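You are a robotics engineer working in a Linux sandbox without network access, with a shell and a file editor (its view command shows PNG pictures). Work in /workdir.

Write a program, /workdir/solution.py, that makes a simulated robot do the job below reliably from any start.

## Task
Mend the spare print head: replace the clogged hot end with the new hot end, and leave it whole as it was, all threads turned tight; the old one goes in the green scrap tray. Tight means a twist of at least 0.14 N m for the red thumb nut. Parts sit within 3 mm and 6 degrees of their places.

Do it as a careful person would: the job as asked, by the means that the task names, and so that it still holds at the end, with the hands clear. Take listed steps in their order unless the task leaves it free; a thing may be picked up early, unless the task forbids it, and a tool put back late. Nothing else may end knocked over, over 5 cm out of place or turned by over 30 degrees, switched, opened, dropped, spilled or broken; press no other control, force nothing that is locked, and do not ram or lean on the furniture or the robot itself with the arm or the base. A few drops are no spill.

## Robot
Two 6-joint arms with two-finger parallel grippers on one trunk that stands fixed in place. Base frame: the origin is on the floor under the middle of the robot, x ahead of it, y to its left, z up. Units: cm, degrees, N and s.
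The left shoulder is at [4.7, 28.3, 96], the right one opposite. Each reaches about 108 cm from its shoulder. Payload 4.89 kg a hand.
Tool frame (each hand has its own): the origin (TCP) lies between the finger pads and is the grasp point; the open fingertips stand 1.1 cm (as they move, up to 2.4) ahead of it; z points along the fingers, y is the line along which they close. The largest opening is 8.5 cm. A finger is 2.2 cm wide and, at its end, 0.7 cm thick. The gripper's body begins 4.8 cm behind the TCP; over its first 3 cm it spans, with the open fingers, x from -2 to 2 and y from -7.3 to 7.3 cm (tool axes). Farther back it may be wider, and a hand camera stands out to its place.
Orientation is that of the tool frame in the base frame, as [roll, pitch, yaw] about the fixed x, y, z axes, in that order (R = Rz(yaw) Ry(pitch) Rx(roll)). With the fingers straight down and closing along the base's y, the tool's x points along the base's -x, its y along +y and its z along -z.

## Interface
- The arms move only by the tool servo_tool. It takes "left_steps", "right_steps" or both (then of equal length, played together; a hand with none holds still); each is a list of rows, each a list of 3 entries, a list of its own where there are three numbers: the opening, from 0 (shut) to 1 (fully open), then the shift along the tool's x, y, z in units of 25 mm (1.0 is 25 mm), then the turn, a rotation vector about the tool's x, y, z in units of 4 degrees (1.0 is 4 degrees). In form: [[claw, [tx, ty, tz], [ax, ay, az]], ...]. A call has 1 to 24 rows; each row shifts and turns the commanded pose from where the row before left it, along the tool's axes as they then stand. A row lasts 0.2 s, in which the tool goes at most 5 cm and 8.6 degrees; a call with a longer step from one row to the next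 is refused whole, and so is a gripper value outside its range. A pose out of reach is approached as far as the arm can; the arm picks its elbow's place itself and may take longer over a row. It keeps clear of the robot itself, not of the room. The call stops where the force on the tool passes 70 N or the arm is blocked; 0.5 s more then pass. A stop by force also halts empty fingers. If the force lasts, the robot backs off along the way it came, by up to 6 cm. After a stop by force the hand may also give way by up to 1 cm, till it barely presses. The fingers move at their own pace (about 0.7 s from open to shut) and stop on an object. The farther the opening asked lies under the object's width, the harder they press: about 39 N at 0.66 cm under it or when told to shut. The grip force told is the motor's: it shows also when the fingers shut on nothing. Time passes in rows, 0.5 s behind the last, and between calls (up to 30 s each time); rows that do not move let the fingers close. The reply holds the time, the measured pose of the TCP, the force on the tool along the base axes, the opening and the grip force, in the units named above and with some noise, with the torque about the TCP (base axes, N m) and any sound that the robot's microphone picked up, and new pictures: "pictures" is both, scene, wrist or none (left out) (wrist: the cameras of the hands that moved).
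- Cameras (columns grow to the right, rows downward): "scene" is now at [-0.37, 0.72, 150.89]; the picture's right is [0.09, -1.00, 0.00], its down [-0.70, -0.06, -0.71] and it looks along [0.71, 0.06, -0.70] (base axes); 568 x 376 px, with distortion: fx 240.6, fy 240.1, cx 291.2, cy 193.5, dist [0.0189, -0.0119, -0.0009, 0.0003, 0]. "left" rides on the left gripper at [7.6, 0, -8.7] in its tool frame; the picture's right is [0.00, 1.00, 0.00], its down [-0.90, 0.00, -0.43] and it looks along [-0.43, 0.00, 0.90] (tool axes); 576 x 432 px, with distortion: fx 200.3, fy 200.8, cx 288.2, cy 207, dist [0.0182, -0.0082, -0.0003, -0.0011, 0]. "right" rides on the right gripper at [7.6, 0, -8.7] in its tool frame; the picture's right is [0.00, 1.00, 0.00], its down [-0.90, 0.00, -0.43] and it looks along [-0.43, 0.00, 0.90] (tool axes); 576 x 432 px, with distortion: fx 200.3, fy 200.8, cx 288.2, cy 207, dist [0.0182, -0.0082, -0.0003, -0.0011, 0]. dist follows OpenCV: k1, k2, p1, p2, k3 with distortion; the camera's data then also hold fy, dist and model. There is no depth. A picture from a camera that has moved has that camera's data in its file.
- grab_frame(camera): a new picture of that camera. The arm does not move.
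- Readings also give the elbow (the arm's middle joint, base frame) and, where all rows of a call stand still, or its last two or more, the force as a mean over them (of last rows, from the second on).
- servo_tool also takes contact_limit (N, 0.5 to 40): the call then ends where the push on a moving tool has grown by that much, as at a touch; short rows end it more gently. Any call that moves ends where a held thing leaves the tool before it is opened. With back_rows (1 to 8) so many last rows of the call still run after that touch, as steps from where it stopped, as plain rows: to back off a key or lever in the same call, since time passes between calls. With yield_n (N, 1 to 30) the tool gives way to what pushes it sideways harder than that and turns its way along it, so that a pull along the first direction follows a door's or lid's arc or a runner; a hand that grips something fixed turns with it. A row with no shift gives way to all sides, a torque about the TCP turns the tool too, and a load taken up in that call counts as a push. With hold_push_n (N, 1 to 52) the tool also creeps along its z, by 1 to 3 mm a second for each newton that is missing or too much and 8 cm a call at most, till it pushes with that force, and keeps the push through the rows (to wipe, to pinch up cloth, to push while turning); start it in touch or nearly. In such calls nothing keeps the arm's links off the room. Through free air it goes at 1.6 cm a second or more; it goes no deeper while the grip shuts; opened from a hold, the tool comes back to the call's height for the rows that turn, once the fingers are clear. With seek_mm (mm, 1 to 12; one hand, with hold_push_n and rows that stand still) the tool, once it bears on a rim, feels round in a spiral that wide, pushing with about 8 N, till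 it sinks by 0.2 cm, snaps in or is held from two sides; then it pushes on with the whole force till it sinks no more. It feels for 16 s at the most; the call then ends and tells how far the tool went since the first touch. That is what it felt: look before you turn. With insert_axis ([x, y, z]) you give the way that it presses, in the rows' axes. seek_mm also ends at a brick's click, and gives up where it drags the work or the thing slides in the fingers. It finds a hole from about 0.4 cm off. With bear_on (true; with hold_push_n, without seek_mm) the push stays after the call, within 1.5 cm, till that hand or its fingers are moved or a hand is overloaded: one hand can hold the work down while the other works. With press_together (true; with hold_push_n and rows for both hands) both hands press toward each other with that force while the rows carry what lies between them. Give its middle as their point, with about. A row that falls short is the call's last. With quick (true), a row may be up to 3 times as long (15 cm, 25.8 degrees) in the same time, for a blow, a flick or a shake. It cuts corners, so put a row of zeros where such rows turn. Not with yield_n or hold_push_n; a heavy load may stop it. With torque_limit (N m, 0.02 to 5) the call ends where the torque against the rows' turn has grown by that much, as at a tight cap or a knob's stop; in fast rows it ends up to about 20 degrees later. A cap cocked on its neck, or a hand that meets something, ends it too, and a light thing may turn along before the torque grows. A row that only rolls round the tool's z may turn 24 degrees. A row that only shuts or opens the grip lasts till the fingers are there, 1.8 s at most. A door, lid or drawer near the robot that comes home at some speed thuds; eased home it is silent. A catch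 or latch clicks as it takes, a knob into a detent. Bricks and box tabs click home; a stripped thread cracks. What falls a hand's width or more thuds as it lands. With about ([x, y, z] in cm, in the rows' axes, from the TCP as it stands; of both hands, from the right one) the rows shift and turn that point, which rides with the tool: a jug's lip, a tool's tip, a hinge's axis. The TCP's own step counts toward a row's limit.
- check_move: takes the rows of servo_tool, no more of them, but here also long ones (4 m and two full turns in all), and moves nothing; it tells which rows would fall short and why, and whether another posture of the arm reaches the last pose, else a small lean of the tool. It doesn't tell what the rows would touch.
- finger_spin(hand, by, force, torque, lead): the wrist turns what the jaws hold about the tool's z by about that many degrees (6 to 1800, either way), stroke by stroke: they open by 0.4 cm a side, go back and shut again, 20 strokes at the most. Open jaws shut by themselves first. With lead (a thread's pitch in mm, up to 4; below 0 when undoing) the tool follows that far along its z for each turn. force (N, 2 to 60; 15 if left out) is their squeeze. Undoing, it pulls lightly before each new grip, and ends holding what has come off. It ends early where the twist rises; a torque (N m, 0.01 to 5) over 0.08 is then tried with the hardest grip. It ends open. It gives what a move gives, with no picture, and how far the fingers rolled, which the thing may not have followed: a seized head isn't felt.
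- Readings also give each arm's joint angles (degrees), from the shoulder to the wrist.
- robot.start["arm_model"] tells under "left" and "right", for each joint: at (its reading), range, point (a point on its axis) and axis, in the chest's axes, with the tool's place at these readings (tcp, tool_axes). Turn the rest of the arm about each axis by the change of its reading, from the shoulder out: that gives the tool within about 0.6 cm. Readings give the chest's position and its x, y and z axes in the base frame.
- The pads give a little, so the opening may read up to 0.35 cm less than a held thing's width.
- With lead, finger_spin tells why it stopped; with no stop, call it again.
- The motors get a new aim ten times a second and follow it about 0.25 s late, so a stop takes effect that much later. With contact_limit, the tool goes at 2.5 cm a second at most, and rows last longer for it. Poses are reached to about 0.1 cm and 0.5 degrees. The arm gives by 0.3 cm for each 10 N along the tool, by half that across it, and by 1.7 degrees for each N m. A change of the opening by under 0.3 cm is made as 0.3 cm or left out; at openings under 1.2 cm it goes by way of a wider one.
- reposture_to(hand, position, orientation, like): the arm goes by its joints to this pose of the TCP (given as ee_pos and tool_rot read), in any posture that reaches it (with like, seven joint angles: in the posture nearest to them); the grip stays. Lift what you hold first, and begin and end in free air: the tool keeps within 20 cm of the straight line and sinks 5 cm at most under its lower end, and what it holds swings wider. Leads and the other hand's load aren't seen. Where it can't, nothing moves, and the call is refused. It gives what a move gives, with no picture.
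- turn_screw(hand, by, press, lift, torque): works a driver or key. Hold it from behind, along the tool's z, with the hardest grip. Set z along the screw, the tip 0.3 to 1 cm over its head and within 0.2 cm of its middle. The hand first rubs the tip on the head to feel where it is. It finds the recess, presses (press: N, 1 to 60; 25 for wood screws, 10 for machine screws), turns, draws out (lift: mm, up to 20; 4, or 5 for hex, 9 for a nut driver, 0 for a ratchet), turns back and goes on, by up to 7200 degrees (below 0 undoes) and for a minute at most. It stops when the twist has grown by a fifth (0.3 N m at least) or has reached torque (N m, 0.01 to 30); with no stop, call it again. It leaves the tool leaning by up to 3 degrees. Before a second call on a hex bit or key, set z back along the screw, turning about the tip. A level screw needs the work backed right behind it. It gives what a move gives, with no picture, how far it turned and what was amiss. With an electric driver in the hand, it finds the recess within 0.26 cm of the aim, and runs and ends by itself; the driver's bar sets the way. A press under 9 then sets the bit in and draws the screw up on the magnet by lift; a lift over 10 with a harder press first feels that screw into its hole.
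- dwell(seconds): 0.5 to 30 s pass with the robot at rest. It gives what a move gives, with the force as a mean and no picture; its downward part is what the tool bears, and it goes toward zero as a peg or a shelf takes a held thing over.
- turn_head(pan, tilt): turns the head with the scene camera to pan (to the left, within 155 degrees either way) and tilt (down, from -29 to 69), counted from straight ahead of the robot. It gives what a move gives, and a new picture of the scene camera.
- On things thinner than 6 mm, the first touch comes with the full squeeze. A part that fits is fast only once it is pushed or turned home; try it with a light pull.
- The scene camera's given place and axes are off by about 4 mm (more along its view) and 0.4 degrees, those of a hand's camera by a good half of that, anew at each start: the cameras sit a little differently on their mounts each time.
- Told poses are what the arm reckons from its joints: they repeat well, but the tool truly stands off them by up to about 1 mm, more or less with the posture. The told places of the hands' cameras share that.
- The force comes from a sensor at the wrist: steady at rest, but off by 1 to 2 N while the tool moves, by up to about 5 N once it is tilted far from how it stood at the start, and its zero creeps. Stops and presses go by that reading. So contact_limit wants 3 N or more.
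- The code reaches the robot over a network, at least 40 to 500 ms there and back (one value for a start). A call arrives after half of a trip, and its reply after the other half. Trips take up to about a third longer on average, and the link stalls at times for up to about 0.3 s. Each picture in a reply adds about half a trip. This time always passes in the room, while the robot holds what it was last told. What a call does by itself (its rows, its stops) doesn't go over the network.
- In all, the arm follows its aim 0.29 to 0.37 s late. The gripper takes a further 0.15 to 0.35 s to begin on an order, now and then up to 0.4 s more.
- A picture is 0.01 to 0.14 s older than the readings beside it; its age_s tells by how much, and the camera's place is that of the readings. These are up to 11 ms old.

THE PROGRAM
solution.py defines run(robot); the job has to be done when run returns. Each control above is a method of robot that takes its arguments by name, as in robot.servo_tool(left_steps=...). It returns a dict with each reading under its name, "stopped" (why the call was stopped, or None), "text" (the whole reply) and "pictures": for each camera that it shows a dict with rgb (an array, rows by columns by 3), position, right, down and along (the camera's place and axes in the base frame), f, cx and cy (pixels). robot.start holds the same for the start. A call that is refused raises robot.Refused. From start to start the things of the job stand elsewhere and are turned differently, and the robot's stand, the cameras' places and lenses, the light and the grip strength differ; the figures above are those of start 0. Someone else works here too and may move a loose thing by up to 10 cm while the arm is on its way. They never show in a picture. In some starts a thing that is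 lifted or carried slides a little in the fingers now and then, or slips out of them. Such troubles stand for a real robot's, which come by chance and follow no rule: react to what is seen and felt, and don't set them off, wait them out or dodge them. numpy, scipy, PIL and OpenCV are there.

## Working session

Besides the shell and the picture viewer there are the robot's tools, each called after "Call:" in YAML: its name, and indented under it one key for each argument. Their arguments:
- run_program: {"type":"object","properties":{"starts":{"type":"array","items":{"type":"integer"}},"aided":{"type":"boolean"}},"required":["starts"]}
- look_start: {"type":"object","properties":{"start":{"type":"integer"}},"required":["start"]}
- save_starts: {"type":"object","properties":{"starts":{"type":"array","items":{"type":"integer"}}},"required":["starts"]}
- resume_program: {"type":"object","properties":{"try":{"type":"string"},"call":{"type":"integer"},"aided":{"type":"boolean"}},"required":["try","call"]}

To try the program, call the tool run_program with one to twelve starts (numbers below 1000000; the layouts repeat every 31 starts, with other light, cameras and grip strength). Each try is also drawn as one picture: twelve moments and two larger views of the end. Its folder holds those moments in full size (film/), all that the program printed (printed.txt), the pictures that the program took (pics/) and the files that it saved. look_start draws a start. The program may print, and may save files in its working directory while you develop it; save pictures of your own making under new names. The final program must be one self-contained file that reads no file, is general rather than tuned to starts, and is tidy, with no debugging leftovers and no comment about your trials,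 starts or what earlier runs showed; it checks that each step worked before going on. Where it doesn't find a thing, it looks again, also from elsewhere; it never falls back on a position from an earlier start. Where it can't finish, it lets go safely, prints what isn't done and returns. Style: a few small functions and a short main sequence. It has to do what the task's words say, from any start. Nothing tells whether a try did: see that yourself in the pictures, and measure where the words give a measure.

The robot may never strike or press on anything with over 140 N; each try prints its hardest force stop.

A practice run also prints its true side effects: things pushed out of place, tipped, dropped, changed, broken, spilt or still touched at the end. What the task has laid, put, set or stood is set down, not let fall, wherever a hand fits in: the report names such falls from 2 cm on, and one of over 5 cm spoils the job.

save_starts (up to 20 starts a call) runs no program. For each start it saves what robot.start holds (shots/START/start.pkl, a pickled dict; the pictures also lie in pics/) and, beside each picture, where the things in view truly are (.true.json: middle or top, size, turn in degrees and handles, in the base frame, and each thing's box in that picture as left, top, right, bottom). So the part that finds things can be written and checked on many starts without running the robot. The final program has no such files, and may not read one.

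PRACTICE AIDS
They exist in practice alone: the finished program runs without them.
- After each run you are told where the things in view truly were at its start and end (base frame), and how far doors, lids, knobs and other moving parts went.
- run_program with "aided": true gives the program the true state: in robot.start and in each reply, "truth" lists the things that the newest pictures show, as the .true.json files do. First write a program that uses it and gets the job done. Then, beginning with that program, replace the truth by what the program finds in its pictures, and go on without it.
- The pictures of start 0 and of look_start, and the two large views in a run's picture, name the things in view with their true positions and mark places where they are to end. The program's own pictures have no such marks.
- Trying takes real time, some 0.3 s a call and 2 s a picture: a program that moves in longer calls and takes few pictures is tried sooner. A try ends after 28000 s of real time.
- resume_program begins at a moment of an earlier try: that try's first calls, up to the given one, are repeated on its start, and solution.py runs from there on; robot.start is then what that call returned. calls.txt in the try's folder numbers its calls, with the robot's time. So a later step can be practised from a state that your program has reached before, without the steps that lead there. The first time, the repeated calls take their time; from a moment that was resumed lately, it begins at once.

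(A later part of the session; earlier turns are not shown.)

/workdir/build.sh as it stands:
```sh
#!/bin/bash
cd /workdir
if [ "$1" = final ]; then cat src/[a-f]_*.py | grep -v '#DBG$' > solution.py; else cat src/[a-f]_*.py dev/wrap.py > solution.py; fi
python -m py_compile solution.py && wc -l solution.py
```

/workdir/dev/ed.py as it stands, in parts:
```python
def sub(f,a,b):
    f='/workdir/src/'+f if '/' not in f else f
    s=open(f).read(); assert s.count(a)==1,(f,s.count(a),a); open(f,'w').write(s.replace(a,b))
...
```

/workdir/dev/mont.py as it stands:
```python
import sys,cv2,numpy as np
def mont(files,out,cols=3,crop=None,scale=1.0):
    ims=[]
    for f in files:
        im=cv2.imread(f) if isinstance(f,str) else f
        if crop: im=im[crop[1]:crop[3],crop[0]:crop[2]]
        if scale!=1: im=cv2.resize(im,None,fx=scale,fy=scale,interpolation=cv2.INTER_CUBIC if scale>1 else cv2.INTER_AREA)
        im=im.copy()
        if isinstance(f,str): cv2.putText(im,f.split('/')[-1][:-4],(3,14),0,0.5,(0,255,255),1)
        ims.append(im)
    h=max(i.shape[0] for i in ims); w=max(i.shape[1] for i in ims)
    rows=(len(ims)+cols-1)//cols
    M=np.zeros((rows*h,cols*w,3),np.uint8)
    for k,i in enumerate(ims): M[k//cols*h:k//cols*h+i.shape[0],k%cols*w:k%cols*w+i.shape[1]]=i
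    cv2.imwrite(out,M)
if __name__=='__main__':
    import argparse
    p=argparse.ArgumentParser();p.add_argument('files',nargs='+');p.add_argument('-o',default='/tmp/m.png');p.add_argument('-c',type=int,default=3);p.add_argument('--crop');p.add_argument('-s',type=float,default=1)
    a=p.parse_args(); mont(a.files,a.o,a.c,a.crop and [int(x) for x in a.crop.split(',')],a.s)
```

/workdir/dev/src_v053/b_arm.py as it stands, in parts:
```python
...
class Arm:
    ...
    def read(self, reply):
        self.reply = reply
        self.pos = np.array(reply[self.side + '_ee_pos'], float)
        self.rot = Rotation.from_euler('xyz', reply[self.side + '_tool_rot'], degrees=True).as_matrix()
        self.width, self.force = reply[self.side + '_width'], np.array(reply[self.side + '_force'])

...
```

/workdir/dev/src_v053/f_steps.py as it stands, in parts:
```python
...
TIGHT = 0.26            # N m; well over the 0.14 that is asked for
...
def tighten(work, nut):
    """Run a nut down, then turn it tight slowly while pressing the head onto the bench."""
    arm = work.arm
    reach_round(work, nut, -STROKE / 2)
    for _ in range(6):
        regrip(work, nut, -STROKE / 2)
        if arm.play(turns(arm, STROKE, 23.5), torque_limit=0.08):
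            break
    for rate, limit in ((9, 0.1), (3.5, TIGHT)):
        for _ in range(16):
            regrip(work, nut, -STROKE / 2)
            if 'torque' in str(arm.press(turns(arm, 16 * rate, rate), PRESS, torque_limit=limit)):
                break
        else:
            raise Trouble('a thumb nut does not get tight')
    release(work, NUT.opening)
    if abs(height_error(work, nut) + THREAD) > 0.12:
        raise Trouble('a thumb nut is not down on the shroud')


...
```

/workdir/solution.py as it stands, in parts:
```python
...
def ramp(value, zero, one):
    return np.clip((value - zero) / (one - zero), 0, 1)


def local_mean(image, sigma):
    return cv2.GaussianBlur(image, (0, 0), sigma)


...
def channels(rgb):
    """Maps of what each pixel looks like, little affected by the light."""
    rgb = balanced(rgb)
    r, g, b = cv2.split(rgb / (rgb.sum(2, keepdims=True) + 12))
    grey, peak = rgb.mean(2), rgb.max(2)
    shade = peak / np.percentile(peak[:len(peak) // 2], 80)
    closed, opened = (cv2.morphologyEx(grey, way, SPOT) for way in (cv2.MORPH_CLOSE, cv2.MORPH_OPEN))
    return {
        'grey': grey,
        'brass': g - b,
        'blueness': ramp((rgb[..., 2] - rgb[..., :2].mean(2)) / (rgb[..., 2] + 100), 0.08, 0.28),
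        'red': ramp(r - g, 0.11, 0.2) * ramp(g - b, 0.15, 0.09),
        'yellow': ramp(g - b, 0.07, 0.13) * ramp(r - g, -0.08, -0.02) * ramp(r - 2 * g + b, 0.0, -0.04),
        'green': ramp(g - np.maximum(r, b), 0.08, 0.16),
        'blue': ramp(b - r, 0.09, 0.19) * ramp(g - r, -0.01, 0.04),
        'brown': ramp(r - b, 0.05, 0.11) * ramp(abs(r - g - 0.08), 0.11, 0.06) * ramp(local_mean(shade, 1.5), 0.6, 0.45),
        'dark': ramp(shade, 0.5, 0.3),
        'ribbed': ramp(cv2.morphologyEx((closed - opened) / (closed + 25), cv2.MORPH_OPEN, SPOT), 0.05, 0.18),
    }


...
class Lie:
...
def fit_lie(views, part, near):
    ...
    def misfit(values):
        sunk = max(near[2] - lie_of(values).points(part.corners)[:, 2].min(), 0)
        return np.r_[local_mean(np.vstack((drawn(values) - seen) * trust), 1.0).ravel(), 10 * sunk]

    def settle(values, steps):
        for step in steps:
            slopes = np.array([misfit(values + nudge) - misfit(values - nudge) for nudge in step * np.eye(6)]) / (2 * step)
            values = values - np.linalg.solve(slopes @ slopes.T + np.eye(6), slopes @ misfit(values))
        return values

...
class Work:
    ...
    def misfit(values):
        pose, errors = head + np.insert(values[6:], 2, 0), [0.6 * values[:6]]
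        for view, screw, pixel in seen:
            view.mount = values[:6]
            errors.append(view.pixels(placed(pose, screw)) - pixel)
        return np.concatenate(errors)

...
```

```bash
cd /workdir && cat dev/ed.py | head -20; python - <<'E'
exec(open('/workdir/dev/ed.py').read())
sub(F,'''    """Run a nut down, then turn it tight slowly while pressing the head onto the bench."""''','''    """Run a nut down, turn it tight while pressing the head onto the bench, and try it with a new grip."""''')
sub(F,"((9, 0.1), (3.5, TIGHT)):","((9, 0.1), (3.5, TIGHT), (2.5, TIGHT)):")
E
tail -5 src/c_view.py | cat -A | cut -c1-80; head -4 src/d_parts.py | cat -A | cut -c1-80; tail -4 src/b_arm.py | cat -A | cut -c1-80;  head -4 src/c_view.py | cat -A | cut -c1-80; grep -c DBG src/*.py; which pyflakes pycodestyle flake8 pylint
```

```text
def sub(f,a,b):
    f='/workdir/src/'+f if '/' not in f else f
    s=open(f).read(); assert s.count(a)==1,(f,s.count(a),a); open(f,'w').write(s.replace(a,b))
def span(f,a,b,new):
    f='/workdir/src/'+f
    s=open(f).read(); i=s.index(a); j=s.index(b,i+1) if b else len(s); open(f,'w').write(s[:i]+new+s[j:])
A,B,C,D,E,F='a_head.py','b_arm.py','c_view.py','d_parts.py','e_job.py','f_steps.py'
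    plain = seen & ~coloured & (steps.max(2) < 1) & (tone > usual - 0.45)$
    count, labels = cv2.connectedComponents(cv2.erode(np.uint8(plain), np.ones((
    votes = np.bincount(labels[around & (labels > 0) & (tone > usual - 0.15)], m
    return seen, np.isin(labels, np.flatnonzero(votes > 0.1 * votes.sum()))$
$
$
$
# ---------------------------------------------------------------- the parts$
# The head's frame lies midway between its studs, with x toward the nozzle.$
        view = View(self.robot.grab_frame(camera=self.side)['pictures'][self.sid
        log('drift', view.told_place + view.told_axes @ self.tcp_from_camera - s
        self.pos = view.told_place + view.told_axes @ self.tcp_from_camera$
        return view$
$
# ---------------------------------------------------------------- pictures$
$
WOOD = np.array([1.05, 1.01, 0.94])$
src/a_head.py:0
src/b_arm.py:3
src/c_view.py:5
src/d_parts.py:0
src/e_job.py:7
src/f_steps.py:11which: no pyflakes in (/usr/local/sbin:/usr/local/bin:/usr/sbin:/usr/bin:/sbin:/bin)
which: no pycodestyle in (/usr/local/sbin:/usr/local/bin:/usr/sbin:/usr/bin:/sbin:/bin)
which: no flake8 in (/usr/local/sbin:/usr/local/bin:/usr/sbin:/usr/bin:/sbin:/bin)
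which: no pylint in (/usr/local/sbin:/usr/local/bin:/usr/sbin:/usr/bin:/sbin:/bin)
```

```bash
cd /workdir && sed -i '$ d' src/c_view.py && echo >> src/b_arm.py && ./build.sh final && python - <<'E'
import ast,re
s=open('/workdir/solution.py').read()
t=ast.parse(s)
names=[n.id for n in ast.walk(t) if isinstance(n,ast.Name) and isinstance(n.ctx,ast.Load)]+[n.attr for n in ast.walk(t) if isinstance(n,ast.Attribute) and isinstance(n.ctx,ast.Load)]
defs=[n.name for n in ast.walk(t) if isinstance(n,(ast.FunctionDef,ast.ClassDef))]+[n.id for n in ast.walk(t) if isinstance(n,ast.Name) and isinstance(n.ctx,ast.Store)]+[n.attr for n in ast.walk(t) if isinstance(n,ast.Attribute) and isinstance(n.ctx,ast.Store)]+[a.asname or a.name for n in ast.walk(t) if isinstance(n,(ast.Import,ast.ImportFrom)) for a in n.names]
print('unused',sorted(set(defs)-set(names)))
for f in ast.walk(t):
    if isinstance(f,ast.FunctionDef):
        st={n.id for n in ast.walk(f) if isinstance(n,ast.Name) and isinstance(n.ctx,ast.Store)}|{a.arg for a in f.args.args}
        ld={n.id for n in ast.walk(f) if isinstance(n,ast.Name) and isinstance(n.ctx,ast.Load)}
        if st-ld-{'_','self'}: print(f.name,st-ld)
print('long',[(i+1,len(l)) for i,l in enumerate(s.split('\n')) if len(l)>120])
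print('triple blank',[s[:m.start()].count('\n') for m in re.finditer(r'\n\n\n\n',s)])
print(re.findall(r'.*(?:log\(|DBG|open\(|truth|note\(|pickle).*',s))
print('longest funcs',sorted([(f.end_lineno-f.lineno+1,f.name) for f in ast.walk(t) if isinstance(f,ast.FunctionDef)])[-6:])
E
```

```text
1402 solution.py
unused ['_', '__init__', 'run']
long [(265, 121), (500, 123)]
triple blank []
['    light = np.log(rgb.sum(2) + 12)']
longest funcs [(19, 'calibrate'), (19, 'channels'), (21, 'pick_up'), (23, 'best_hold'), (23, 'candidates'), (49, 'fit_lie')]
```

```bash
cd /workdir && python - <<'E'
exec(open('/workdir/dev/ed.py').read())
sub(C,"""        'brown': ramp(r - b, 0.05, 0.11) * ramp(abs(r - g - 0.08), 0.11, 0.06) * ramp(local_mean(shade, 1.5), 0.6, 0.45),
""","""        'brown': (ramp(r - b, 0.05, 0.11) * ramp(abs(r - g - 0.08), 0.11, 0.06)
                  * ramp(local_mean(shade, 1.5), 0.6, 0.45)),
""")
sub(C,"""            slopes = np.array([misfit(values + nudge) - misfit(values - nudge) for nudge in step * np.eye(6)]) / (2 * step)
""","""            nudges = step * np.eye(6)
            slopes = np.array([misfit(values + nudge) - misfit(values - nudge) for nudge in nudges]) / (2 * step)
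""")
E
./build.sh final && cp solution.py dev/final_v058.py
```

```text
1404 solution.py
```

Call:
run_program:
  starts: [123,124,125,126,127,128,129,130,131,132,133,134]

```text
start 123: the program ran to its end; ended at 1103 s after 487 calls; force stops 0; side effects: none; picture: runs/058_start123/film.png
truly, at the start (base frame, cm): spare print head middle [84.3, 10.6, 83.0], turned -43.0 degrees; new hot end middle [84.9, -3.3, 81.1], turned 158.0 degrees; fan shroud middle [85.5, 9.5, 83.6], turned -43.0 degrees; red thumb nut middle [83.1, 6.9, 85.7], turned -43.0 degrees; red thumb nut middle [88.0, 12.1, 85.7], turned -43.0 degrees; clogged hot end middle [86.0, 9.1, 83.0], turned -43.0 degrees; green scrap tray top [68.6, 18.4, 80.4], turned -45.0 degrees; cross screwdriver middle [70.0, 53.0, 92.5], turned 39.0 degrees; red spare gear middle [77.8, 33.2, 80.7], turned -5.0 degrees; green scrap tray middle [68.6, 18.4, 81.1], turned -45.0 degrees; blue spare gear middle [84.1, 31.8, 80.7], turned -25.0 degrees; yellow filament offcut middle [85.0, 36.9, 80.1], turned -37.0 degrees; yellow spare gear middle [84.9, 25.5, 80.7], turned -45.0 degrees; dryer heat dial middle [95.9, 28.7, 84.2], turned to 0.0 degrees (shut 0.0, open 240.0); printed case lid middle [93.0, 19.4, 80.8], turned -41.0 degrees; wiping cloth middle [52.6, 69.3, 91.3], its own corners [[35.5, 69.5, 91.3], [51.6, 52.7, 91.4], [68.8, 68.9, 91.3], [52.7, 85.7, 91.3]], 100% lying open
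truly, at the end (base frame, cm): spare print head middle [84.2, 10.3, 83.0], turned -43.0 degrees; new hot end middle [85.8, 8.8, 83.0], turned -43.0 degrees; fan shroud middle [85.4, 9.1, 83.6], turned -43.0 degrees; red thumb nut middle [82.9, 6.5, 85.7], turned 174.0 degrees; red thumb nut middle [87.8, 11.8, 85.7], turned 169.0 degrees; clogged hot end middle [68.8, 17.8, 81.5], turned -45.0 degrees; green scrap tray top [68.6, 18.4, 80.4], turned -45.0 degrees; cross screwdriver middle [70.0, 53.0, 92.5], turned 39.0 degrees; wiping cloth middle [52.6, 69.3, 91.3], its own corners [[35.5, 69.5, 91.3], [51.6, 52.7, 91.4], [68.8, 68.9, 91.3], [52.7, 85.7, 91.3]], 100% lying open
truly, parts that move: dryer heat dial turns from 0 (shut) to 240 (open) degrees: 0 at the start, 0 to 0 on the way, 0 at the end; dryer start button slides from 0 (shut) to 2 (open) mm: -0 at the start, -0 to -0 on the way, -0 at the end
take off: the fan shroud slipped out of the fingers

start 124: the program ran to its end; ended at 1599 s after 717 calls; force stops 0; side effects: none; picture: runs/058_start124/film.png
truly, at the start (base frame, cm): spare print head middle [74.9, -3.9, 83.0], turned -62.0 degrees; new hot end middle [87.7, -9.8, 81.1], turned 175.0 degrees; fan shroud middle [75.7, -5.4, 83.6], turned -62.0 degrees; red thumb nut middle [72.5, -7.1, 85.7], turned -62.0 degrees; red thumb nut middle [78.8, -3.7, 85.7], turned -62.0 degrees; clogged hot end middle [75.9, -5.9, 83.0], turned -62.0 degrees; green scrap tray top [61.5, 11.3, 80.4], turned -45.0 degrees; cross screwdriver middle [62.9, 46.0, 92.5], turned 39.0 degrees; green scrap tray middle [61.5, 11.3, 81.1], turned -45.0 degrees; red spare gear middle [70.7, 26.2, 80.7], turned -5.0 degrees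; yellow spare gear middle [77.8, 18.4, 80.7], turned -45.0 degrees; blue spare gear middle [77.1, 24.8, 80.7], turned -25.0 degrees; yellow filament offcut middle [77.9, 29.9, 80.1], turned -37.0 degrees
truly, at the end (base frame, cm): spare print head middle [75.1, -4.1, 83.0], turned -58.0 degrees; new hot end middle [76.3, -6.1, 83.0], turned -58.0 degrees; fan shroud middle [76.1, -5.5, 83.6], turned -58.0 degrees; red thumb nut middle [72.9, -7.4, 85.7], turned 163.0 degrees; red thumb nut middle [79.1, -3.6, 85.7], turned 166.0 degrees; clogged hot end middle [61.9, 11.0, 81.5], turned -45.0 degrees; green scrap tray top [61.5, 11.3, 80.4], turned -45.0 degrees; cross screwdriver middle [62.9, 46.0, 92.5], turned 39.0 degrees; wiping cloth middle [45.5, 62.3, 91.3], its own corners [[28.4, 62.5, 91.3], [44.6, 45.7, 91.4], [61.7, 61.9, 91.3], [45.5, 78.6, 91.3]], 100% lying open
truly, parts that move: dryer start button slides from 0 (shut) to 2 (open) mm: -0 at the start, -0 to -0 on the way, -0 at the end; dryer heat dial turns from 0 (shut) to 240 (open) degrees: 0 at the start, 0 to 0 on the way, 0 at the end
put on: the print head is not where it was
put on: the print head is not where it was
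put on: the fan shroud slipped out of the fingers
put on: the print head is not where it was
put on: the print head is not where it was
put on: the fan shroud slipped out of the fingers

start 125: the program ran to its end; ended at 953 s after 453 calls; force stops 0; side effects: none; picture: runs/058_start125/film.png
truly, at the start (base frame, cm): spare print head middle [76.8, 1.2, 83.0], turned -38.0 degrees; new hot end middle [92.1, -15.9, 81.1], turned 43.0 degrees; fan shroud middle [78.1, 0.1, 83.6], turned -38.0 degrees; red thumb nut middle [75.9, -2.7, 85.7], turned -38.0 degrees; red thumb nut middle [80.3, 3.0, 85.7], turned -38.0 degrees; clogged hot end middle [78.6, -0.2, 83.0], turned -38.0 degrees; green scrap tray top [65.0, 14.9, 80.4], turned -45.0 degrees; cross screwdriver middle [66.4, 49.5, 92.5], turned 39.0 degrees; green scrap tray middle [65.0, 14.9, 81.1], turned -45.0 degrees; red spare gear middle [74.2, 29.7, 80.7], turned -5.0 degrees; blue spare gear middle [80.6, 28.3, 80.7], turned -25.0 degrees; yellow spare gear middle [81.3, 22.0, 80.7], turned -45.0 degrees; yellow filament offcut middle [81.4, 33.4, 80.1], turned -37.0 degrees; dryer heat dial middle [92.4, 25.2, 84.2], turned to 0.0 degrees (shut 0.0, open 240.0)
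truly, at the end (base frame, cm): spare print head middle [76.8, 1.2, 83.0], turned -39.0 degrees; new hot end middle [78.5, -0.2, 83.0], turned -39.0 degrees; fan shroud middle [77.9, 0.1, 83.6], turned -39.0 degrees; red thumb nut middle [75.8, -2.7, 85.7], turned -178.0 degrees; red thumb nut middle [80.3, 2.9, 85.7], turned -178.0 degrees; clogged hot end middle [65.4, 14.5, 81.5], turned -45.0 degrees; green scrap tray top [65.0, 14.9, 80.4], turned -45.0 degrees; cross screwdriver middle [66.4, 49.5, 92.5], turned 39.0 degrees; wiping cloth middle [49.0, 65.8, 91.3], its own corners [[32.0, 66.0, 91.3], [48.1, 49.2, 91.4], [65.2, 65.4, 91.3], [49.1, 82.2, 91.3]], 100% lying open
truly, parts that move: dryer heat dial turns from 0 (shut) to 240 (open) degrees: 0 at the start, 0 to 0 on the way, 0 at the end; dryer start button slides from 0 (shut) to 2 (open) mm: -0 at the start, -0 to -0 on the way, -0 at the end

start 126: the program ran to its end; ended at 1002 s after 465 calls; force stops 0; side effects: none; picture: runs/058_start126/film.png
truly, at the start (base frame, cm): spare print head middle [81.2, 6.0, 83.0], turned -43.0 degrees; new hot end middle [79.8, -8.0, 81.1], turned -108.0 degrees; fan shroud middle [82.4, 4.9, 83.6], turned -43.0 degrees; red thumb nut middle [80.0, 2.2, 85.7], turned -43.0 degrees; red thumb nut middle [84.9, 7.5, 85.7], turned -43.0 degrees; clogged hot end middle [82.9, 4.5, 83.0], turned -43.0 degrees; green scrap tray top [61.5, 18.4, 80.4], turned -45.0 degrees; green scrap tray middle [61.5, 18.4, 81.1], turned -45.0 degrees; red spare gear middle [70.7, 33.2, 80.7], turned -5.0 degrees; cross screwdriver middle [62.9, 53.0, 92.5], turned 39.0 degrees; yellow spare gear middle [77.8, 25.5, 80.7], turned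 -45.0 degrees; blue spare gear middle [77.1, 31.8, 80.7], turned -25.0 degrees; yellow filament offcut middle [77.9, 36.9, 80.1], turned -37.0 degrees; printed case lid middle [85.9, 19.4, 80.8], turned -41.0 degrees
truly, at the end (base frame, cm): spare print head middle [81.0, 6.4, 83.0], turned -39.0 degrees; new hot end middle [82.8, 5.0, 83.0], turned -39.0 degrees; fan shroud middle [82.3, 5.5, 83.6], turned -39.0 degrees; red thumb nut middle [80.0, 2.6, 85.7], turned -177.0 degrees; red thumb nut middle [84.6, 8.2, 85.7], turned -178.0 degrees; clogged hot end middle [62.0, 18.1, 81.5], turned -45.0 degrees; green scrap tray top [61.5, 18.4, 80.4], turned -45.0 degrees; cross screwdriver middle [62.9, 53.0, 92.5], turned 39.0 degrees; wiping cloth middle [45.5, 69.3, 91.3], its own corners [[28.5, 69.5, 91.3], [44.6, 52.7, 91.4], [61.7, 68.9, 91.3], [45.6, 85.7, 91.3]], 100% lying open; green scrap tray middle [61.5, 18.4, 81.1], turned -45.0 degrees; red spare gear middle [70.7, 33.2, 80.7], turned -5.0 degrees
truly, parts that move: dryer start button slides from 0 (shut) to 2 (open) mm: -0 at the start, -0 to -0 on the way, -0 at the end; dryer heat dial turns from 0 (shut) to 240 (open) degrees: 0 at the start, 0 to 0 on the way, 0 at the end

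start 127: the program ran to its end; ended at 1022 s after 478 calls; force stops 0; side effects: none; picture: runs/058_start127/film.png
truly, at the start (base frame, cm): spare print head middle [81.0, -7.6, 83.0], turned -17.0 degrees; new hot end middle [89.3, 2.8, 81.1], turned -87.0 degrees; fan shroud middle [82.6, -8.1, 83.6], turned -17.0 degrees; red thumb nut middle [81.5, -11.5, 85.7], turned -17.0 degrees; red thumb nut middle [83.6, -4.6, 85.7], turned -17.0 degrees; green scrap tray top [72.1, 7.8, 80.4], turned -45.0 degrees; cross screwdriver middle [73.5, 42.5, 92.5], turned 39.0 degrees; green scrap tray middle [72.1, 7.8, 81.1], turned -45.0 degrees; wiping cloth middle [56.1, 58.7, 91.3], its own corners [[39.0, 58.9, 91.3], [55.2, 42.1, 91.4], [72.3, 58.3, 91.3], [56.2, 75.1, 91.3]], 100% lying open
truly, at the end (base frame, cm): spare print head middle [81.2, -7.6, 83.0], turned -16.0 degrees; new hot end middle [83.4, -8.1, 83.0], turned -16.0 degrees; fan shroud middle [82.7, -8.0, 83.6], turned -15.0 degrees; red thumb nut middle [81.8, -11.5, 85.7], turned -158.0 degrees; red thumb nut middle [83.7, -4.5, 85.7], turned -172.0 degrees; clogged hot end middle [72.5, 7.5, 81.5], turned -45.0 degrees; green scrap tray top [72.1, 7.8, 80.4], turned -45.0 degrees; wiping cloth middle [56.1, 58.7, 91.3], its own corners [[39.0, 58.9, 91.3], [55.2, 42.1, 91.4], [72.3, 58.3, 91.3], [56.2, 75.1, 91.3]], 100% lying open; cross screwdriver middle [73.5, 42.5, 92.5], turned 39.0 degrees
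truly, parts that move: dryer heat dial turns from 0 (shut) to 240 (open) degrees: 0 at the start, 0 to 0 on the way, 0 at the end; dryer start button slides from 0 (shut) to 2 (open) mm: -0 at the start, -0 to -0 on the way, -0 at the end

start 128: the program ran to its end; ended at 1055 s after 454 calls; force stops 0; side effects: none; picture: runs/058_start128/film.png
truly, at the start (base frame, cm): spare print head middle [81.5, 10.6, 83.0], turned 20.0 degrees; new hot end middle [74.0, 0.9, 81.1], turned -46.0 degrees; fan shroud middle [83.1, 11.1, 83.6], turned 20.0 degrees; red thumb nut middle [84.3, 7.7, 85.7], turned 20.0 degrees; red thumb nut middle [81.9, 14.5, 85.7], turned 20.0 degrees; clogged hot end middle [83.6, 11.3, 83.0], turned 20.0 degrees; green scrap tray top [65.1, 21.9, 80.4], turned -45.0 degrees; cross screwdriver middle [66.5, 56.6, 92.5], turned 39.0 degrees; red spare gear middle [74.2, 36.8, 80.7], turned -5.0 degrees; blue spare gear middle [80.6, 35.4, 80.7], turned -25.0 degrees; yellow filament offcut middle [81.4, 40.5, 80.1], turned -37.0 degrees; green scrap tray middle [65.1, 21.9, 81.1], turned -45.0 degrees; wiping cloth middle [49.1, 72.8, 91.3], its own corners [[32.0, 73.1, 91.3], [48.1, 56.3, 91.4], [65.2, 72.4, 91.3], [49.1, 89.2, 91.3]], 100% lying open; yellow spare gear middle [81.3, 29.0, 80.7], turned -45.0 degrees; dryer heat dial middle [92.4, 32.3, 84.2], turned to 0.0 degrees (shut 0.0, open 240.0); dryer lid middle [102.2, 48.5, 92.0], turned to -0.0 degrees (shut 0.0, open 92.0)
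truly, at the end (base frame, cm): spare print head middle [81.0, 10.6, 83.0], turned 26.0 degrees; new hot end middle [83.0, 11.6, 83.0], turned 26.0 degrees; fan shroud middle [82.5, 11.4, 83.6], turned 27.0 degrees; red thumb nut middle [84.1, 8.2, 85.7], turned -138.0 degrees; red thumb nut middle [80.9, 14.6, 85.7], turned -108.0 degrees; clogged hot end middle [65.5, 21.5, 81.5], turned -45.0 degrees; green scrap tray top [65.1, 21.9, 80.4], turned -45.0 degrees; cross screwdriver middle [66.5, 56.6, 92.5], turned 39.0 degrees; green scrap tray middle [65.1, 21.9, 81.1], turned -45.0 degrees; wiping cloth middle [49.1, 72.8, 91.3], its own corners [[32.0, 73.1, 91.3], [48.1, 56.3, 91.4], [65.2, 72.4, 91.3], [49.1, 89.2, 91.3]], 100% lying open
truly, parts that move: dryer heat dial turns from 0 (shut) to 240 (open) degrees: 0 at the start, 0 to 0 on the way, 0 at the end; dryer lid turns from 0 (shut) to 92 (open) degrees: -0 at the start, -0 to -0 on the way, -0 at the end; dryer start button slides from 0 (shut) to 2 (open) mm: -0 at the start, -0 to -0 on the way, -0 at the end

start 129: the program ran to its end; ended at 1061 s after 539 calls; force stops 0; side effects: none; picture: runs/058_start129/film.png
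truly, at the start (base frame, cm): spare print head middle [87.9, -9.1, 83.0], turned -60.0 degrees; new hot end middle [74.8, -11.9, 81.1], turned 171.0 degrees; fan shroud middle [88.7, -10.6, 83.6], turned -60.0 degrees; red thumb nut middle [85.6, -12.4, 85.7], turned -60.0 degrees; red thumb nut middle [91.9, -8.8, 85.7], turned -60.0 degrees; green scrap tray top [68.6, 4.2, 80.4], turned -45.0 degrees; cross screwdriver middle [70.0, 38.9, 92.5], turned 39.0 degrees; green scrap tray middle [68.6, 4.2, 81.1], turned -45.0 degrees; red spare gear middle [77.8, 19.1, 80.7], turned -5.0 degrees; wiping cloth middle [52.6, 55.2, 91.3], its own corners [[35.5, 55.4, 91.3], [51.6, 38.6, 91.4], [68.8, 54.8, 91.3], [52.7, 71.6, 91.3]], 100% lying open; blue spare gear middle [84.1, 17.7, 80.7], turned -25.0 degrees; yellow filament offcut middle [85.0, 22.8, 80.1], turned -37.0 degrees; yellow spare gear middle [84.9, 11.3, 80.7], turned -45.0 degrees
truly, at the end (base frame, cm): spare print head middle [84.2, -11.0, 83.0], turned -55.0 degrees; new hot end middle [85.5, -12.8, 83.0], turned -55.0 degrees; fan shroud middle [85.1, -12.4, 83.6], turned 125.0 degrees; red thumb nut middle [82.2, -14.4, 85.7], turned 155.0 degrees; red thumb nut middle [88.1, -10.3, 85.7], turned 174.0 degrees; clogged hot end middle [68.9, 3.7, 81.5], turned -45.0 degrees; green scrap tray top [68.6, 4.2, 80.4], turned -45.0 degrees; wiping cloth middle [52.6, 55.2, 91.3], its own corners [[35.5, 55.4, 91.3], [51.6, 38.6, 91.4], [68.8, 54.8, 91.3], [52.7, 71.6, 91.3]], 100% lying open; cross screwdriver middle [70.0, 38.9, 92.5], turned 39.0 degrees
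truly, parts that move: dryer start button slides from 0 (shut) to 2 (open) mm: -0 at the start, -0 to -0 on the way, -0 at the end; dryer heat dial turns from 0 (shut) to 240 (open) degrees: 0 at the start, 0 to 0 on the way, 0 at the end
take off: the fan shroud slipped out of the fingers
take off: the fingers did not shut on the fan shroud

start 130: the program ran to its end; ended at 1095 s after 457 calls; force stops 0; side effects: none; picture: runs/058_start130/film.png
truly, at the start (base frame, cm): spare print head middle [79.1, -8.0, 83.0], turned -16.0 degrees; new hot end middle [94.2, -12.1, 81.1], turned -6.0 degrees; fan shroud middle [80.7, -8.5, 83.6], turned -16.0 degrees; red thumb nut middle [79.8, -11.9, 85.7], turned -16.0 degrees; red thumb nut middle [81.7, -5.0, 85.7], turned -16.0 degrees; clogged hot end middle [81.3, -8.6, 83.0], turned -16.0 degrees; green scrap tray top [65.1, 7.8, 80.4], turned -45.0 degrees; cross screwdriver middle [66.5, 42.4, 92.5], turned 39.0 degrees; red spare gear middle [74.2, 22.6, 80.7], turned -5.0 degrees; green scrap tray middle [65.1, 7.8, 81.1], turned -45.0 degrees; blue spare gear middle [80.6, 21.2, 80.7], turned -25.0 degrees; yellow filament offcut middle [81.4, 26.3, 80.1], turned -37.0 degrees; yellow spare gear middle [81.3, 14.8, 80.7], turned -45.0 degrees; wiping cloth middle [49.1, 58.7, 91.3], its own corners [[32.0, 58.9, 91.3], [48.1, 42.1, 91.4], [65.2, 58.3, 91.3], [49.1, 75.1, 91.3]], 100% lying open; dryer heat dial middle [92.4, 18.1, 84.2], turned to 0.0 degrees (shut 0.0, open 240.0)
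truly, at the end (base frame, cm): spare print head middle [79.3, -8.6, 83.0], turned -15.0 degrees; new hot end middle [81.5, -9.2, 83.0], turned -15.0 degrees; fan shroud middle [80.9, -8.9, 83.6], turned -15.0 degrees; red thumb nut middle [80.0, -12.5, 85.7], turned -161.0 degrees; red thumb nut middle [81.8, -5.5, 85.7], turned -159.0 degrees; clogged hot end middle [65.6, 7.5, 81.5], turned -45.0 degrees; green scrap tray top [65.1, 7.8, 80.4], turned -45.0 degrees; cross screwdriver middle [66.5, 42.4, 92.5], turned 39.0 degrees; wiping cloth middle [49.1, 58.7, 91.3], its own corners [[32.0, 58.9, 91.3], [48.1, 42.1, 91.4], [65.2, 58.3, 91.3], [49.1, 75.1, 91.3]], 100% lying open
truly, parts that move: dryer heat dial turns from 0 (shut) to 240 (open) degrees: 0 at the start, 0 to 0 on the way, 0 at the end; dryer start button slides from 0 (shut) to 2 (open) mm: -0 at the start, -0 to -0 on the way, -0 at the end

start 131: the program ran to its end; ended at 1015 s after 499 calls; force stops 0; side effects: none; picture: runs/058_start131/film.png
truly, at the start (base frame, cm): spare print head middle [81.9, -8.1, 83.0], turned -49.0 degrees; new hot end middle [98.6, -16.9, 81.1], turned 180.0 degrees; fan shroud middle [83.0, -9.4, 83.6], turned -49.0 degrees; red thumb nut middle [80.3, -11.7, 85.7], turned -49.0 degrees; red thumb nut middle [85.7, -7.0, 85.7], turned -49.0 degrees; clogged hot end middle [83.4, -9.8, 83.0], turned -49.0 degrees; green scrap tray top [68.6, 4.3, 80.4], turned -45.0 degrees; green scrap tray middle [68.6, 4.3, 81.1], turned -45.0 degrees; cross screwdriver middle [70.0, 38.9, 92.5], turned 39.0 degrees; red spare gear middle [77.8, 19.1, 80.7], turned -5.0 degrees; blue spare gear middle [84.1, 17.7, 80.7], turned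 -25.0 degrees; yellow spare gear middle [84.8, 11.3, 80.7], turned -45.0 degrees; yellow filament offcut middle [85.0, 22.8, 80.1], turned -37.0 degrees; wiping cloth middle [52.6, 55.2, 91.3], its own corners [[35.5, 55.4, 91.3], [51.6, 38.6, 91.4], [68.8, 54.8, 91.3], [52.6, 71.6, 91.3]], 100% lying open
truly, at the end (base frame, cm): spare print head middle [82.0, -8.4, 83.0], turned -48.0 degrees; new hot end middle [83.5, -10.1, 83.0], turned -48.0 degrees; fan shroud middle [83.0, -9.7, 83.6], turned -49.0 degrees; red thumb nut middle [80.4, -12.0, 85.7], turned 174.0 degrees; red thumb nut middle [85.7, -7.2, 85.7], turned 165.0 degrees; clogged hot end middle [69.0, 4.0, 81.5], turned -45.0 degrees; green scrap tray top [68.6, 4.3, 80.4], turned -45.0 degrees; wiping cloth middle [52.6, 55.2, 91.3], its own corners [[35.5, 55.4, 91.3], [51.6, 38.6, 91.4], [68.8, 54.8, 91.3], [52.6, 71.6, 91.3]], 100% lying open; cross screwdriver middle [70.0, 38.9, 92.5], turned 39.0 degrees
truly, parts that move: dryer start button slides from 0 (shut) to 2 (open) mm: -0 at the start, -0 to -0 on the way, -0 at the end; dryer heat dial turns from 0 (shut) to 240 (open) degrees: 0 at the start, 0 to 0 on the way, 0 at the end
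put on: the fingers did not shut on the new hot end

start 132: the program ran to its end; ended at 1042 s after 461 calls; force stops 0; side effects: none; picture: runs/058_start132/film.png
truly, at the start (base frame, cm): spare print head middle [85.3, -8.0, 83.0], turned -40.0 degrees; new hot end middle [95.2, -21.9, 81.1], turned -6.0 degrees; fan shroud middle [86.5, -9.1, 83.6], turned -40.0 degrees; red thumb nut middle [84.2, -11.8, 85.7], turned -40.0 degrees; red thumb nut middle [88.8, -6.3, 85.7], turned -40.0 degrees; clogged hot end middle [87.0, -9.4, 83.0], turned -40.0 degrees; green scrap tray top [65.1, 7.8, 80.4], turned -45.0 degrees; green scrap tray middle [65.1, 7.8, 81.1], turned -45.0 degrees; cross screwdriver middle [66.5, 42.4, 92.5], turned 39.0 degrees; red spare gear middle [74.2, 22.6, 80.7], turned -5.0 degrees; blue spare gear middle [80.6, 21.2, 80.7], turned -25.0 degrees; yellow spare gear middle [81.3, 14.8, 80.7], turned -45.0 degrees
truly, at the end (base frame, cm): spare print head middle [83.8, -8.7, 83.0], turned -39.0 degrees; new hot end middle [85.5, -10.1, 83.0], turned -39.0 degrees; fan shroud middle [85.1, -9.7, 83.6], turned -39.0 degrees; red thumb nut middle [82.8, -12.5, 85.7], turned 180.0 degrees; red thumb nut middle [87.3, -6.9, 85.7], turned -178.0 degrees; clogged hot end middle [65.5, 7.3, 81.5], turned -45.0 degrees; green scrap tray top [65.1, 7.8, 80.4], turned -45.0 degrees; cross screwdriver middle [66.5, 42.4, 92.5], turned 39.0 degrees; wiping cloth middle [49.1, 58.7, 91.3], its own corners [[32.0, 58.9, 91.3], [48.1, 42.1, 91.4], [65.2, 58.3, 91.3], [49.1, 75.1, 91.3]], 100% lying open
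truly, parts that move: dryer start button slides from 0 (shut) to 2 (open) mm: -0 at the start, -0 to -0 on the way, -0 at the end; dryer heat dial turns from 0 (shut) to 240 (open) degrees: 0 at the start, 0 to 0 on the way, 0 at the end

start 133: the program ran to its end; ended at 1320 s after 616 calls; force stops 0; side effects: none; picture: runs/058_start133/film.png
truly, at the start (base frame, cm): spare print head middle [82.6, 3.7, 83.0], turned -50.0 degrees; new hot end middle [95.5, -9.6, 81.1], turned -176.0 degrees; fan shroud middle [83.6, 2.5, 83.6], turned -50.0 degrees; red thumb nut middle [80.9, 0.2, 85.7], turned -50.0 degrees; red thumb nut middle [86.4, 4.8, 85.7], turned -50.0 degrees; green scrap tray top [65.1, 14.8, 80.4], turned -45.0 degrees; cross screwdriver middle [66.5, 49.5, 92.5], turned 39.0 degrees; green scrap tray middle [65.1, 14.8, 81.1], turned -45.0 degrees; red spare gear middle [74.2, 29.7, 80.7], turned -5.0 degrees; wiping cloth middle [49.1, 65.8, 91.3], its own corners [[32.0, 66.0, 91.3], [48.1, 49.2, 91.4], [65.2, 65.4, 91.3], [49.1, 82.2, 91.3]], 100% lying open; blue spare gear middle [80.6, 28.3, 80.7], turned -25.0 degrees; yellow spare gear middle [81.3, 21.9, 80.7], turned -45.0 degrees
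truly, at the end (base frame, cm): spare print head middle [82.4, 3.7, 83.0], turned -48.0 degrees; new hot end middle [78.5, -8.7, 81.1], turned 132.0 degrees; fan shroud middle [83.5, 2.4, 83.6], turned -48.0 degrees; red thumb nut middle [13.3, -11.1, 5.7], turned 119.0 degrees; red thumb nut middle [75.1, 19.4, 81.1], turned 2.0 degrees; clogged hot end middle [83.9, 2.0, 83.0], turned -48.0 degrees; green scrap tray top [65.1, 14.8, 80.4], turned -45.0 degrees; cross screwdriver middle [66.5, 49.5, 92.5], turned 39.0 degrees; wiping cloth middle [49.1, 65.8, 91.3], its own corners [[32.0, 66.0, 91.3], [48.1, 49.2, 91.4], [65.2, 65.4, 91.3], [49.1, 82.2, 91.3]], 100% lying open
truly, parts that move: dryer start button slides from 0 (shut) to 2 (open) mm: -0 at the start, -0 to -0 on the way, -0 at the end; dryer heat dial turns from 0 (shut) to 240 (open) degrees: 0 at the start, 0 to 0 on the way, 0 at the end; dryer lid turns from 0 (shut) to 92 (open) degrees: -0 at the start, -0 to -0 on the way, -0 at the end
take off: the thumb nut slipped out of the fingers
take off: the thumb nut was not found
take off: the thumb nut was not found
take off: the thumb nut was not found
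take off: the thumb nut was not found
take off: the thumb nut was not found
take off: the thumb nut was not found
take off: the thumb nut was not found
take off: the thumb nut was not found
take off: the thumb nut was not found
take off: the thumb nut was not found
take off: the thumb nut was not found
Not done: take off thumb nut
Not done: take off fan shroud
Not done: scrap clogged hot end
Not done: put on new hot end
Not done: put on fan shroud
Not done: put on thumb nut
Not done: put on thumb nut

start 134: the program ran to its end; ended at 1156 s after 531 calls; force stops 0; side effects: none; picture: runs/058_start134/film.png
truly, at the start (base frame, cm): spare print head middle [81.9, -2.3, 83.0], turned -49.0 degrees; new hot end middle [93.8, -12.4, 81.1], turned -4.0 degrees; fan shroud middle [82.9, -3.5, 83.6], turned -49.0 degrees; red thumb nut middle [80.2, -5.9, 85.7], turned -49.0 degrees; red thumb nut middle [85.7, -1.1, 85.7], turned -49.0 degrees; clogged hot end middle [83.3, -4.0, 83.0], turned -49.0 degrees; green scrap tray top [68.6, 11.3, 80.4], turned -45.0 degrees; green scrap tray middle [68.6, 11.3, 81.1], turned -45.0 degrees; cross screwdriver middle [70.0, 46.0, 92.5], turned 39.0 degrees; red spare gear middle [77.8, 26.2, 80.7], turned -5.0 degrees; blue spare gear middle [84.1, 24.7, 80.7], turned -25.0 degrees; yellow spare gear middle [84.9, 18.4, 80.7], turned -45.0 degrees; yellow filament offcut middle [85.0, 29.9, 80.1], turned -37.0 degrees
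truly, at the end (base frame, cm): spare print head middle [81.0, -3.1, 83.0], turned -48.0 degrees; new hot end middle [82.5, -4.7, 83.0], turned -47.0 degrees; fan shroud middle [82.2, -4.3, 83.6], turned -48.0 degrees; red thumb nut middle [79.4, -6.7, 85.7], turned -154.0 degrees; red thumb nut middle [84.8, -1.8, 85.7], turned 171.0 degrees; clogged hot end middle [68.9, 10.9, 81.5], turned -45.0 degrees; green scrap tray top [68.6, 11.3, 80.4], turned -45.0 degrees; cross screwdriver middle [70.0, 46.0, 92.5], turned 39.0 degrees; wiping cloth middle [52.6, 62.2, 91.3], its own corners [[35.5, 62.5, 91.3], [51.6, 45.6, 91.4], [68.8, 61.8, 91.3], [52.7, 78.6, 91.3]], 100% lying open
truly, parts that move: dryer start button slides from 0 (shut) to 2 (open) mm: -0 at the start, -0 to -0 on the way, -0 at the end; dryer heat dial turns from 0 (shut) to 240 (open) degrees: 0 at the start, 0 to 0 on the way, 0 at the end
put on: the thumb nut has slid in the fingers
put on: the thumb nut has slid in the fingers
```

```bash
cd /workdir && grep -n -i "left the tool\|stopped" runs/058_start133/calls.txt | head -20 | cut -c1-220; sed -n 1,3p runs/058_start133/calls.txt | cut -c1-200; ls runs/058_start133/pics | grep png | head -60 | tr '\n' ' '; cat dev/pics.py
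```

```text
1 2.4 s servo_tool
2 4.2 s servo_tool
3 7.9 s servo_tool
000_left.png 000_right.png 000_scene.png 005_left.png 007_left.png 010_left.png 012_left.png 021_left.png 024_left.png 026_left.png 028_left.png 031_left.png 033_left.png 035_left.png 038_left.png 040_left.png 043_left.png 045_left.png 047_left.png 050_left.png 052_left.png 054_left.png 057_left.png 059_left.png 062_left.png 064_left.png 066_left.png 069_left.png 092_left.png 094_left.png 096_left.png 098_left.png 101_left.png 104_left.png 106_left.png 108_left.png 110_left.png 113_left.png 163_left.png 177_left.png 179_left.png 181_left.png 183_left.png 185_left.png 188_left.png 234_left.png 246_left.png 249_left.png 251_left.png 253_left.png 255_left.png 257_left.png 259_left.png 261_left.png 263_left.png 266_left.png 268_left.png 270_left.png 272_left.png 274_left.png """usage: pics.py RUNDIR call# call# ... [mont options]  -> montage of the pictures taken at these log call numbers"""
import sys,glob,re,subprocess
def files(run):
    calls=[int(m.group(1)) for l in open(run+'/log.txt') if (m:=re.match(r'#(\d+) pic',l))]
    fs=sorted((f for f in glob.glob(run+'/pics/*.png') if not f.split('/')[-1].startswith('000')),key=lambda f:int(f.split('/')[-1].split('_')[0]))
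    return dict(zip(calls[-len(fs):],fs[-len(calls):])),len(calls),len(fs)
if __name__=='__main__':
    run=sys.argv[1]; m,a,b=files(run)
    if a!=b: print('mismatch',a,b)
    n=[x for x in sys.argv[2:]]; k=next((i for i,x in enumerate(n) if x.startswith('-')),len(n))
    subprocess.run(['python','dev/mont.py']+[m[int(x)] for x in n[:k]]+n[k:])
```

View /workdir/runs/058_start133/film.png

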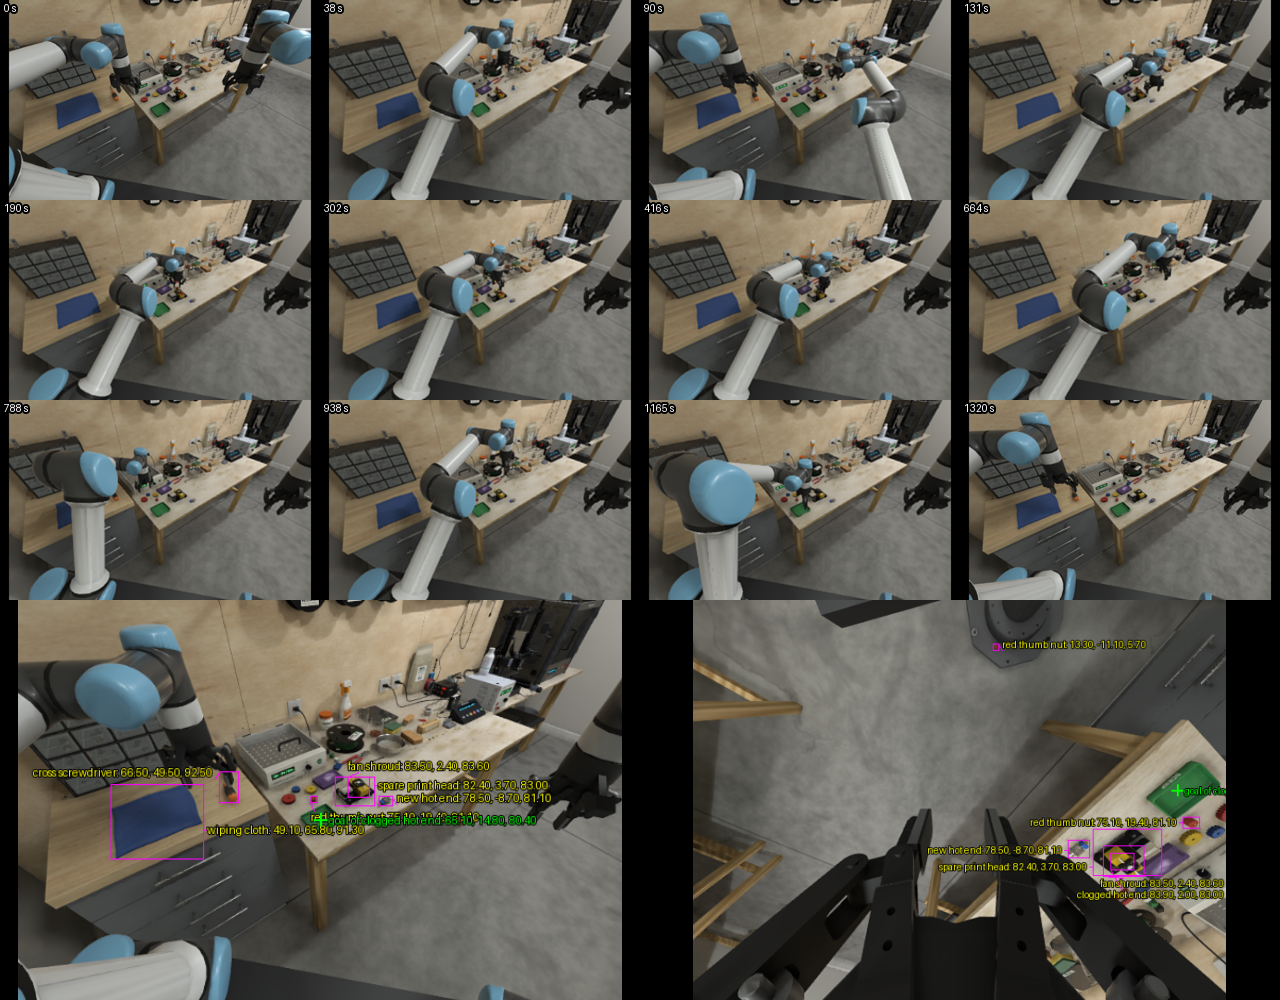

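```bash
cd /workdir && sed -n 233,246p runs/058_start133/calls.txt | tr '\n' ';'; ./build.sh; cat dev/ev.sh dev/lg.sh
```

```text
233 491.4 s servo_tool;234 491.6 s grab_frame;235 494.6 s servo_tool;236 494.8 s grab_frame;237 496.7 s servo_tool;238 496.9 s grab_frame;239 499.2 s servo_tool;240 499.3 s grab_frame;241 501.6 s servo_tool;242 501.7 s grab_frame;243 515.8 s servo_tool;244 516.0 s grab_frame;245 527.3 s servo_tool;246 527.4 s grab_frame;1481 solution.py
#!/bin/bash
# ev.sh RUN [from to] : events only
awk -v a=${2:-0} -v b=${3:-99999} '/^#/{n=substr($1,2)+0; if ($0 ~ /stopped/ && n>=a && n<=b) print; next} n>=a&&n<=b{print n": "$0}' /workdir/runs/$1/log.txt | grep -v "^[0-9]*: \(drift\|cand\|inspect\|place fan${X}\)" | sed "s/np.float64//g; s/array//g; s/  */ /g; s/{'contact_limit': /cl/; s/stopped in row.*/STOP/; s/TRUTH \(.*\) ((.*-> /T \1 /" | cut -c1-${W:-150}
#!/bin/bash
# usage: lg.sh RUN from to  : compact log between call numbers
grep -v '^cand' /workdir/runs/$1/log.txt | awk -v a=$2 -v b=$3 '/^#/{n=substr($1,2)+0} n>=a&&n<=b' | grep -v "${4:-TRUTH \(fan\|clog\|nuts\)}" | sed "s/stopped in row/STOP/; s/(\(right\|left\) hand)//; s/: the force on the tool changed.*/ force/; s/{.contact_limit.: /cl/; s/np.float64//g; s/array//g" | cut -c1-${W:-200}
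```

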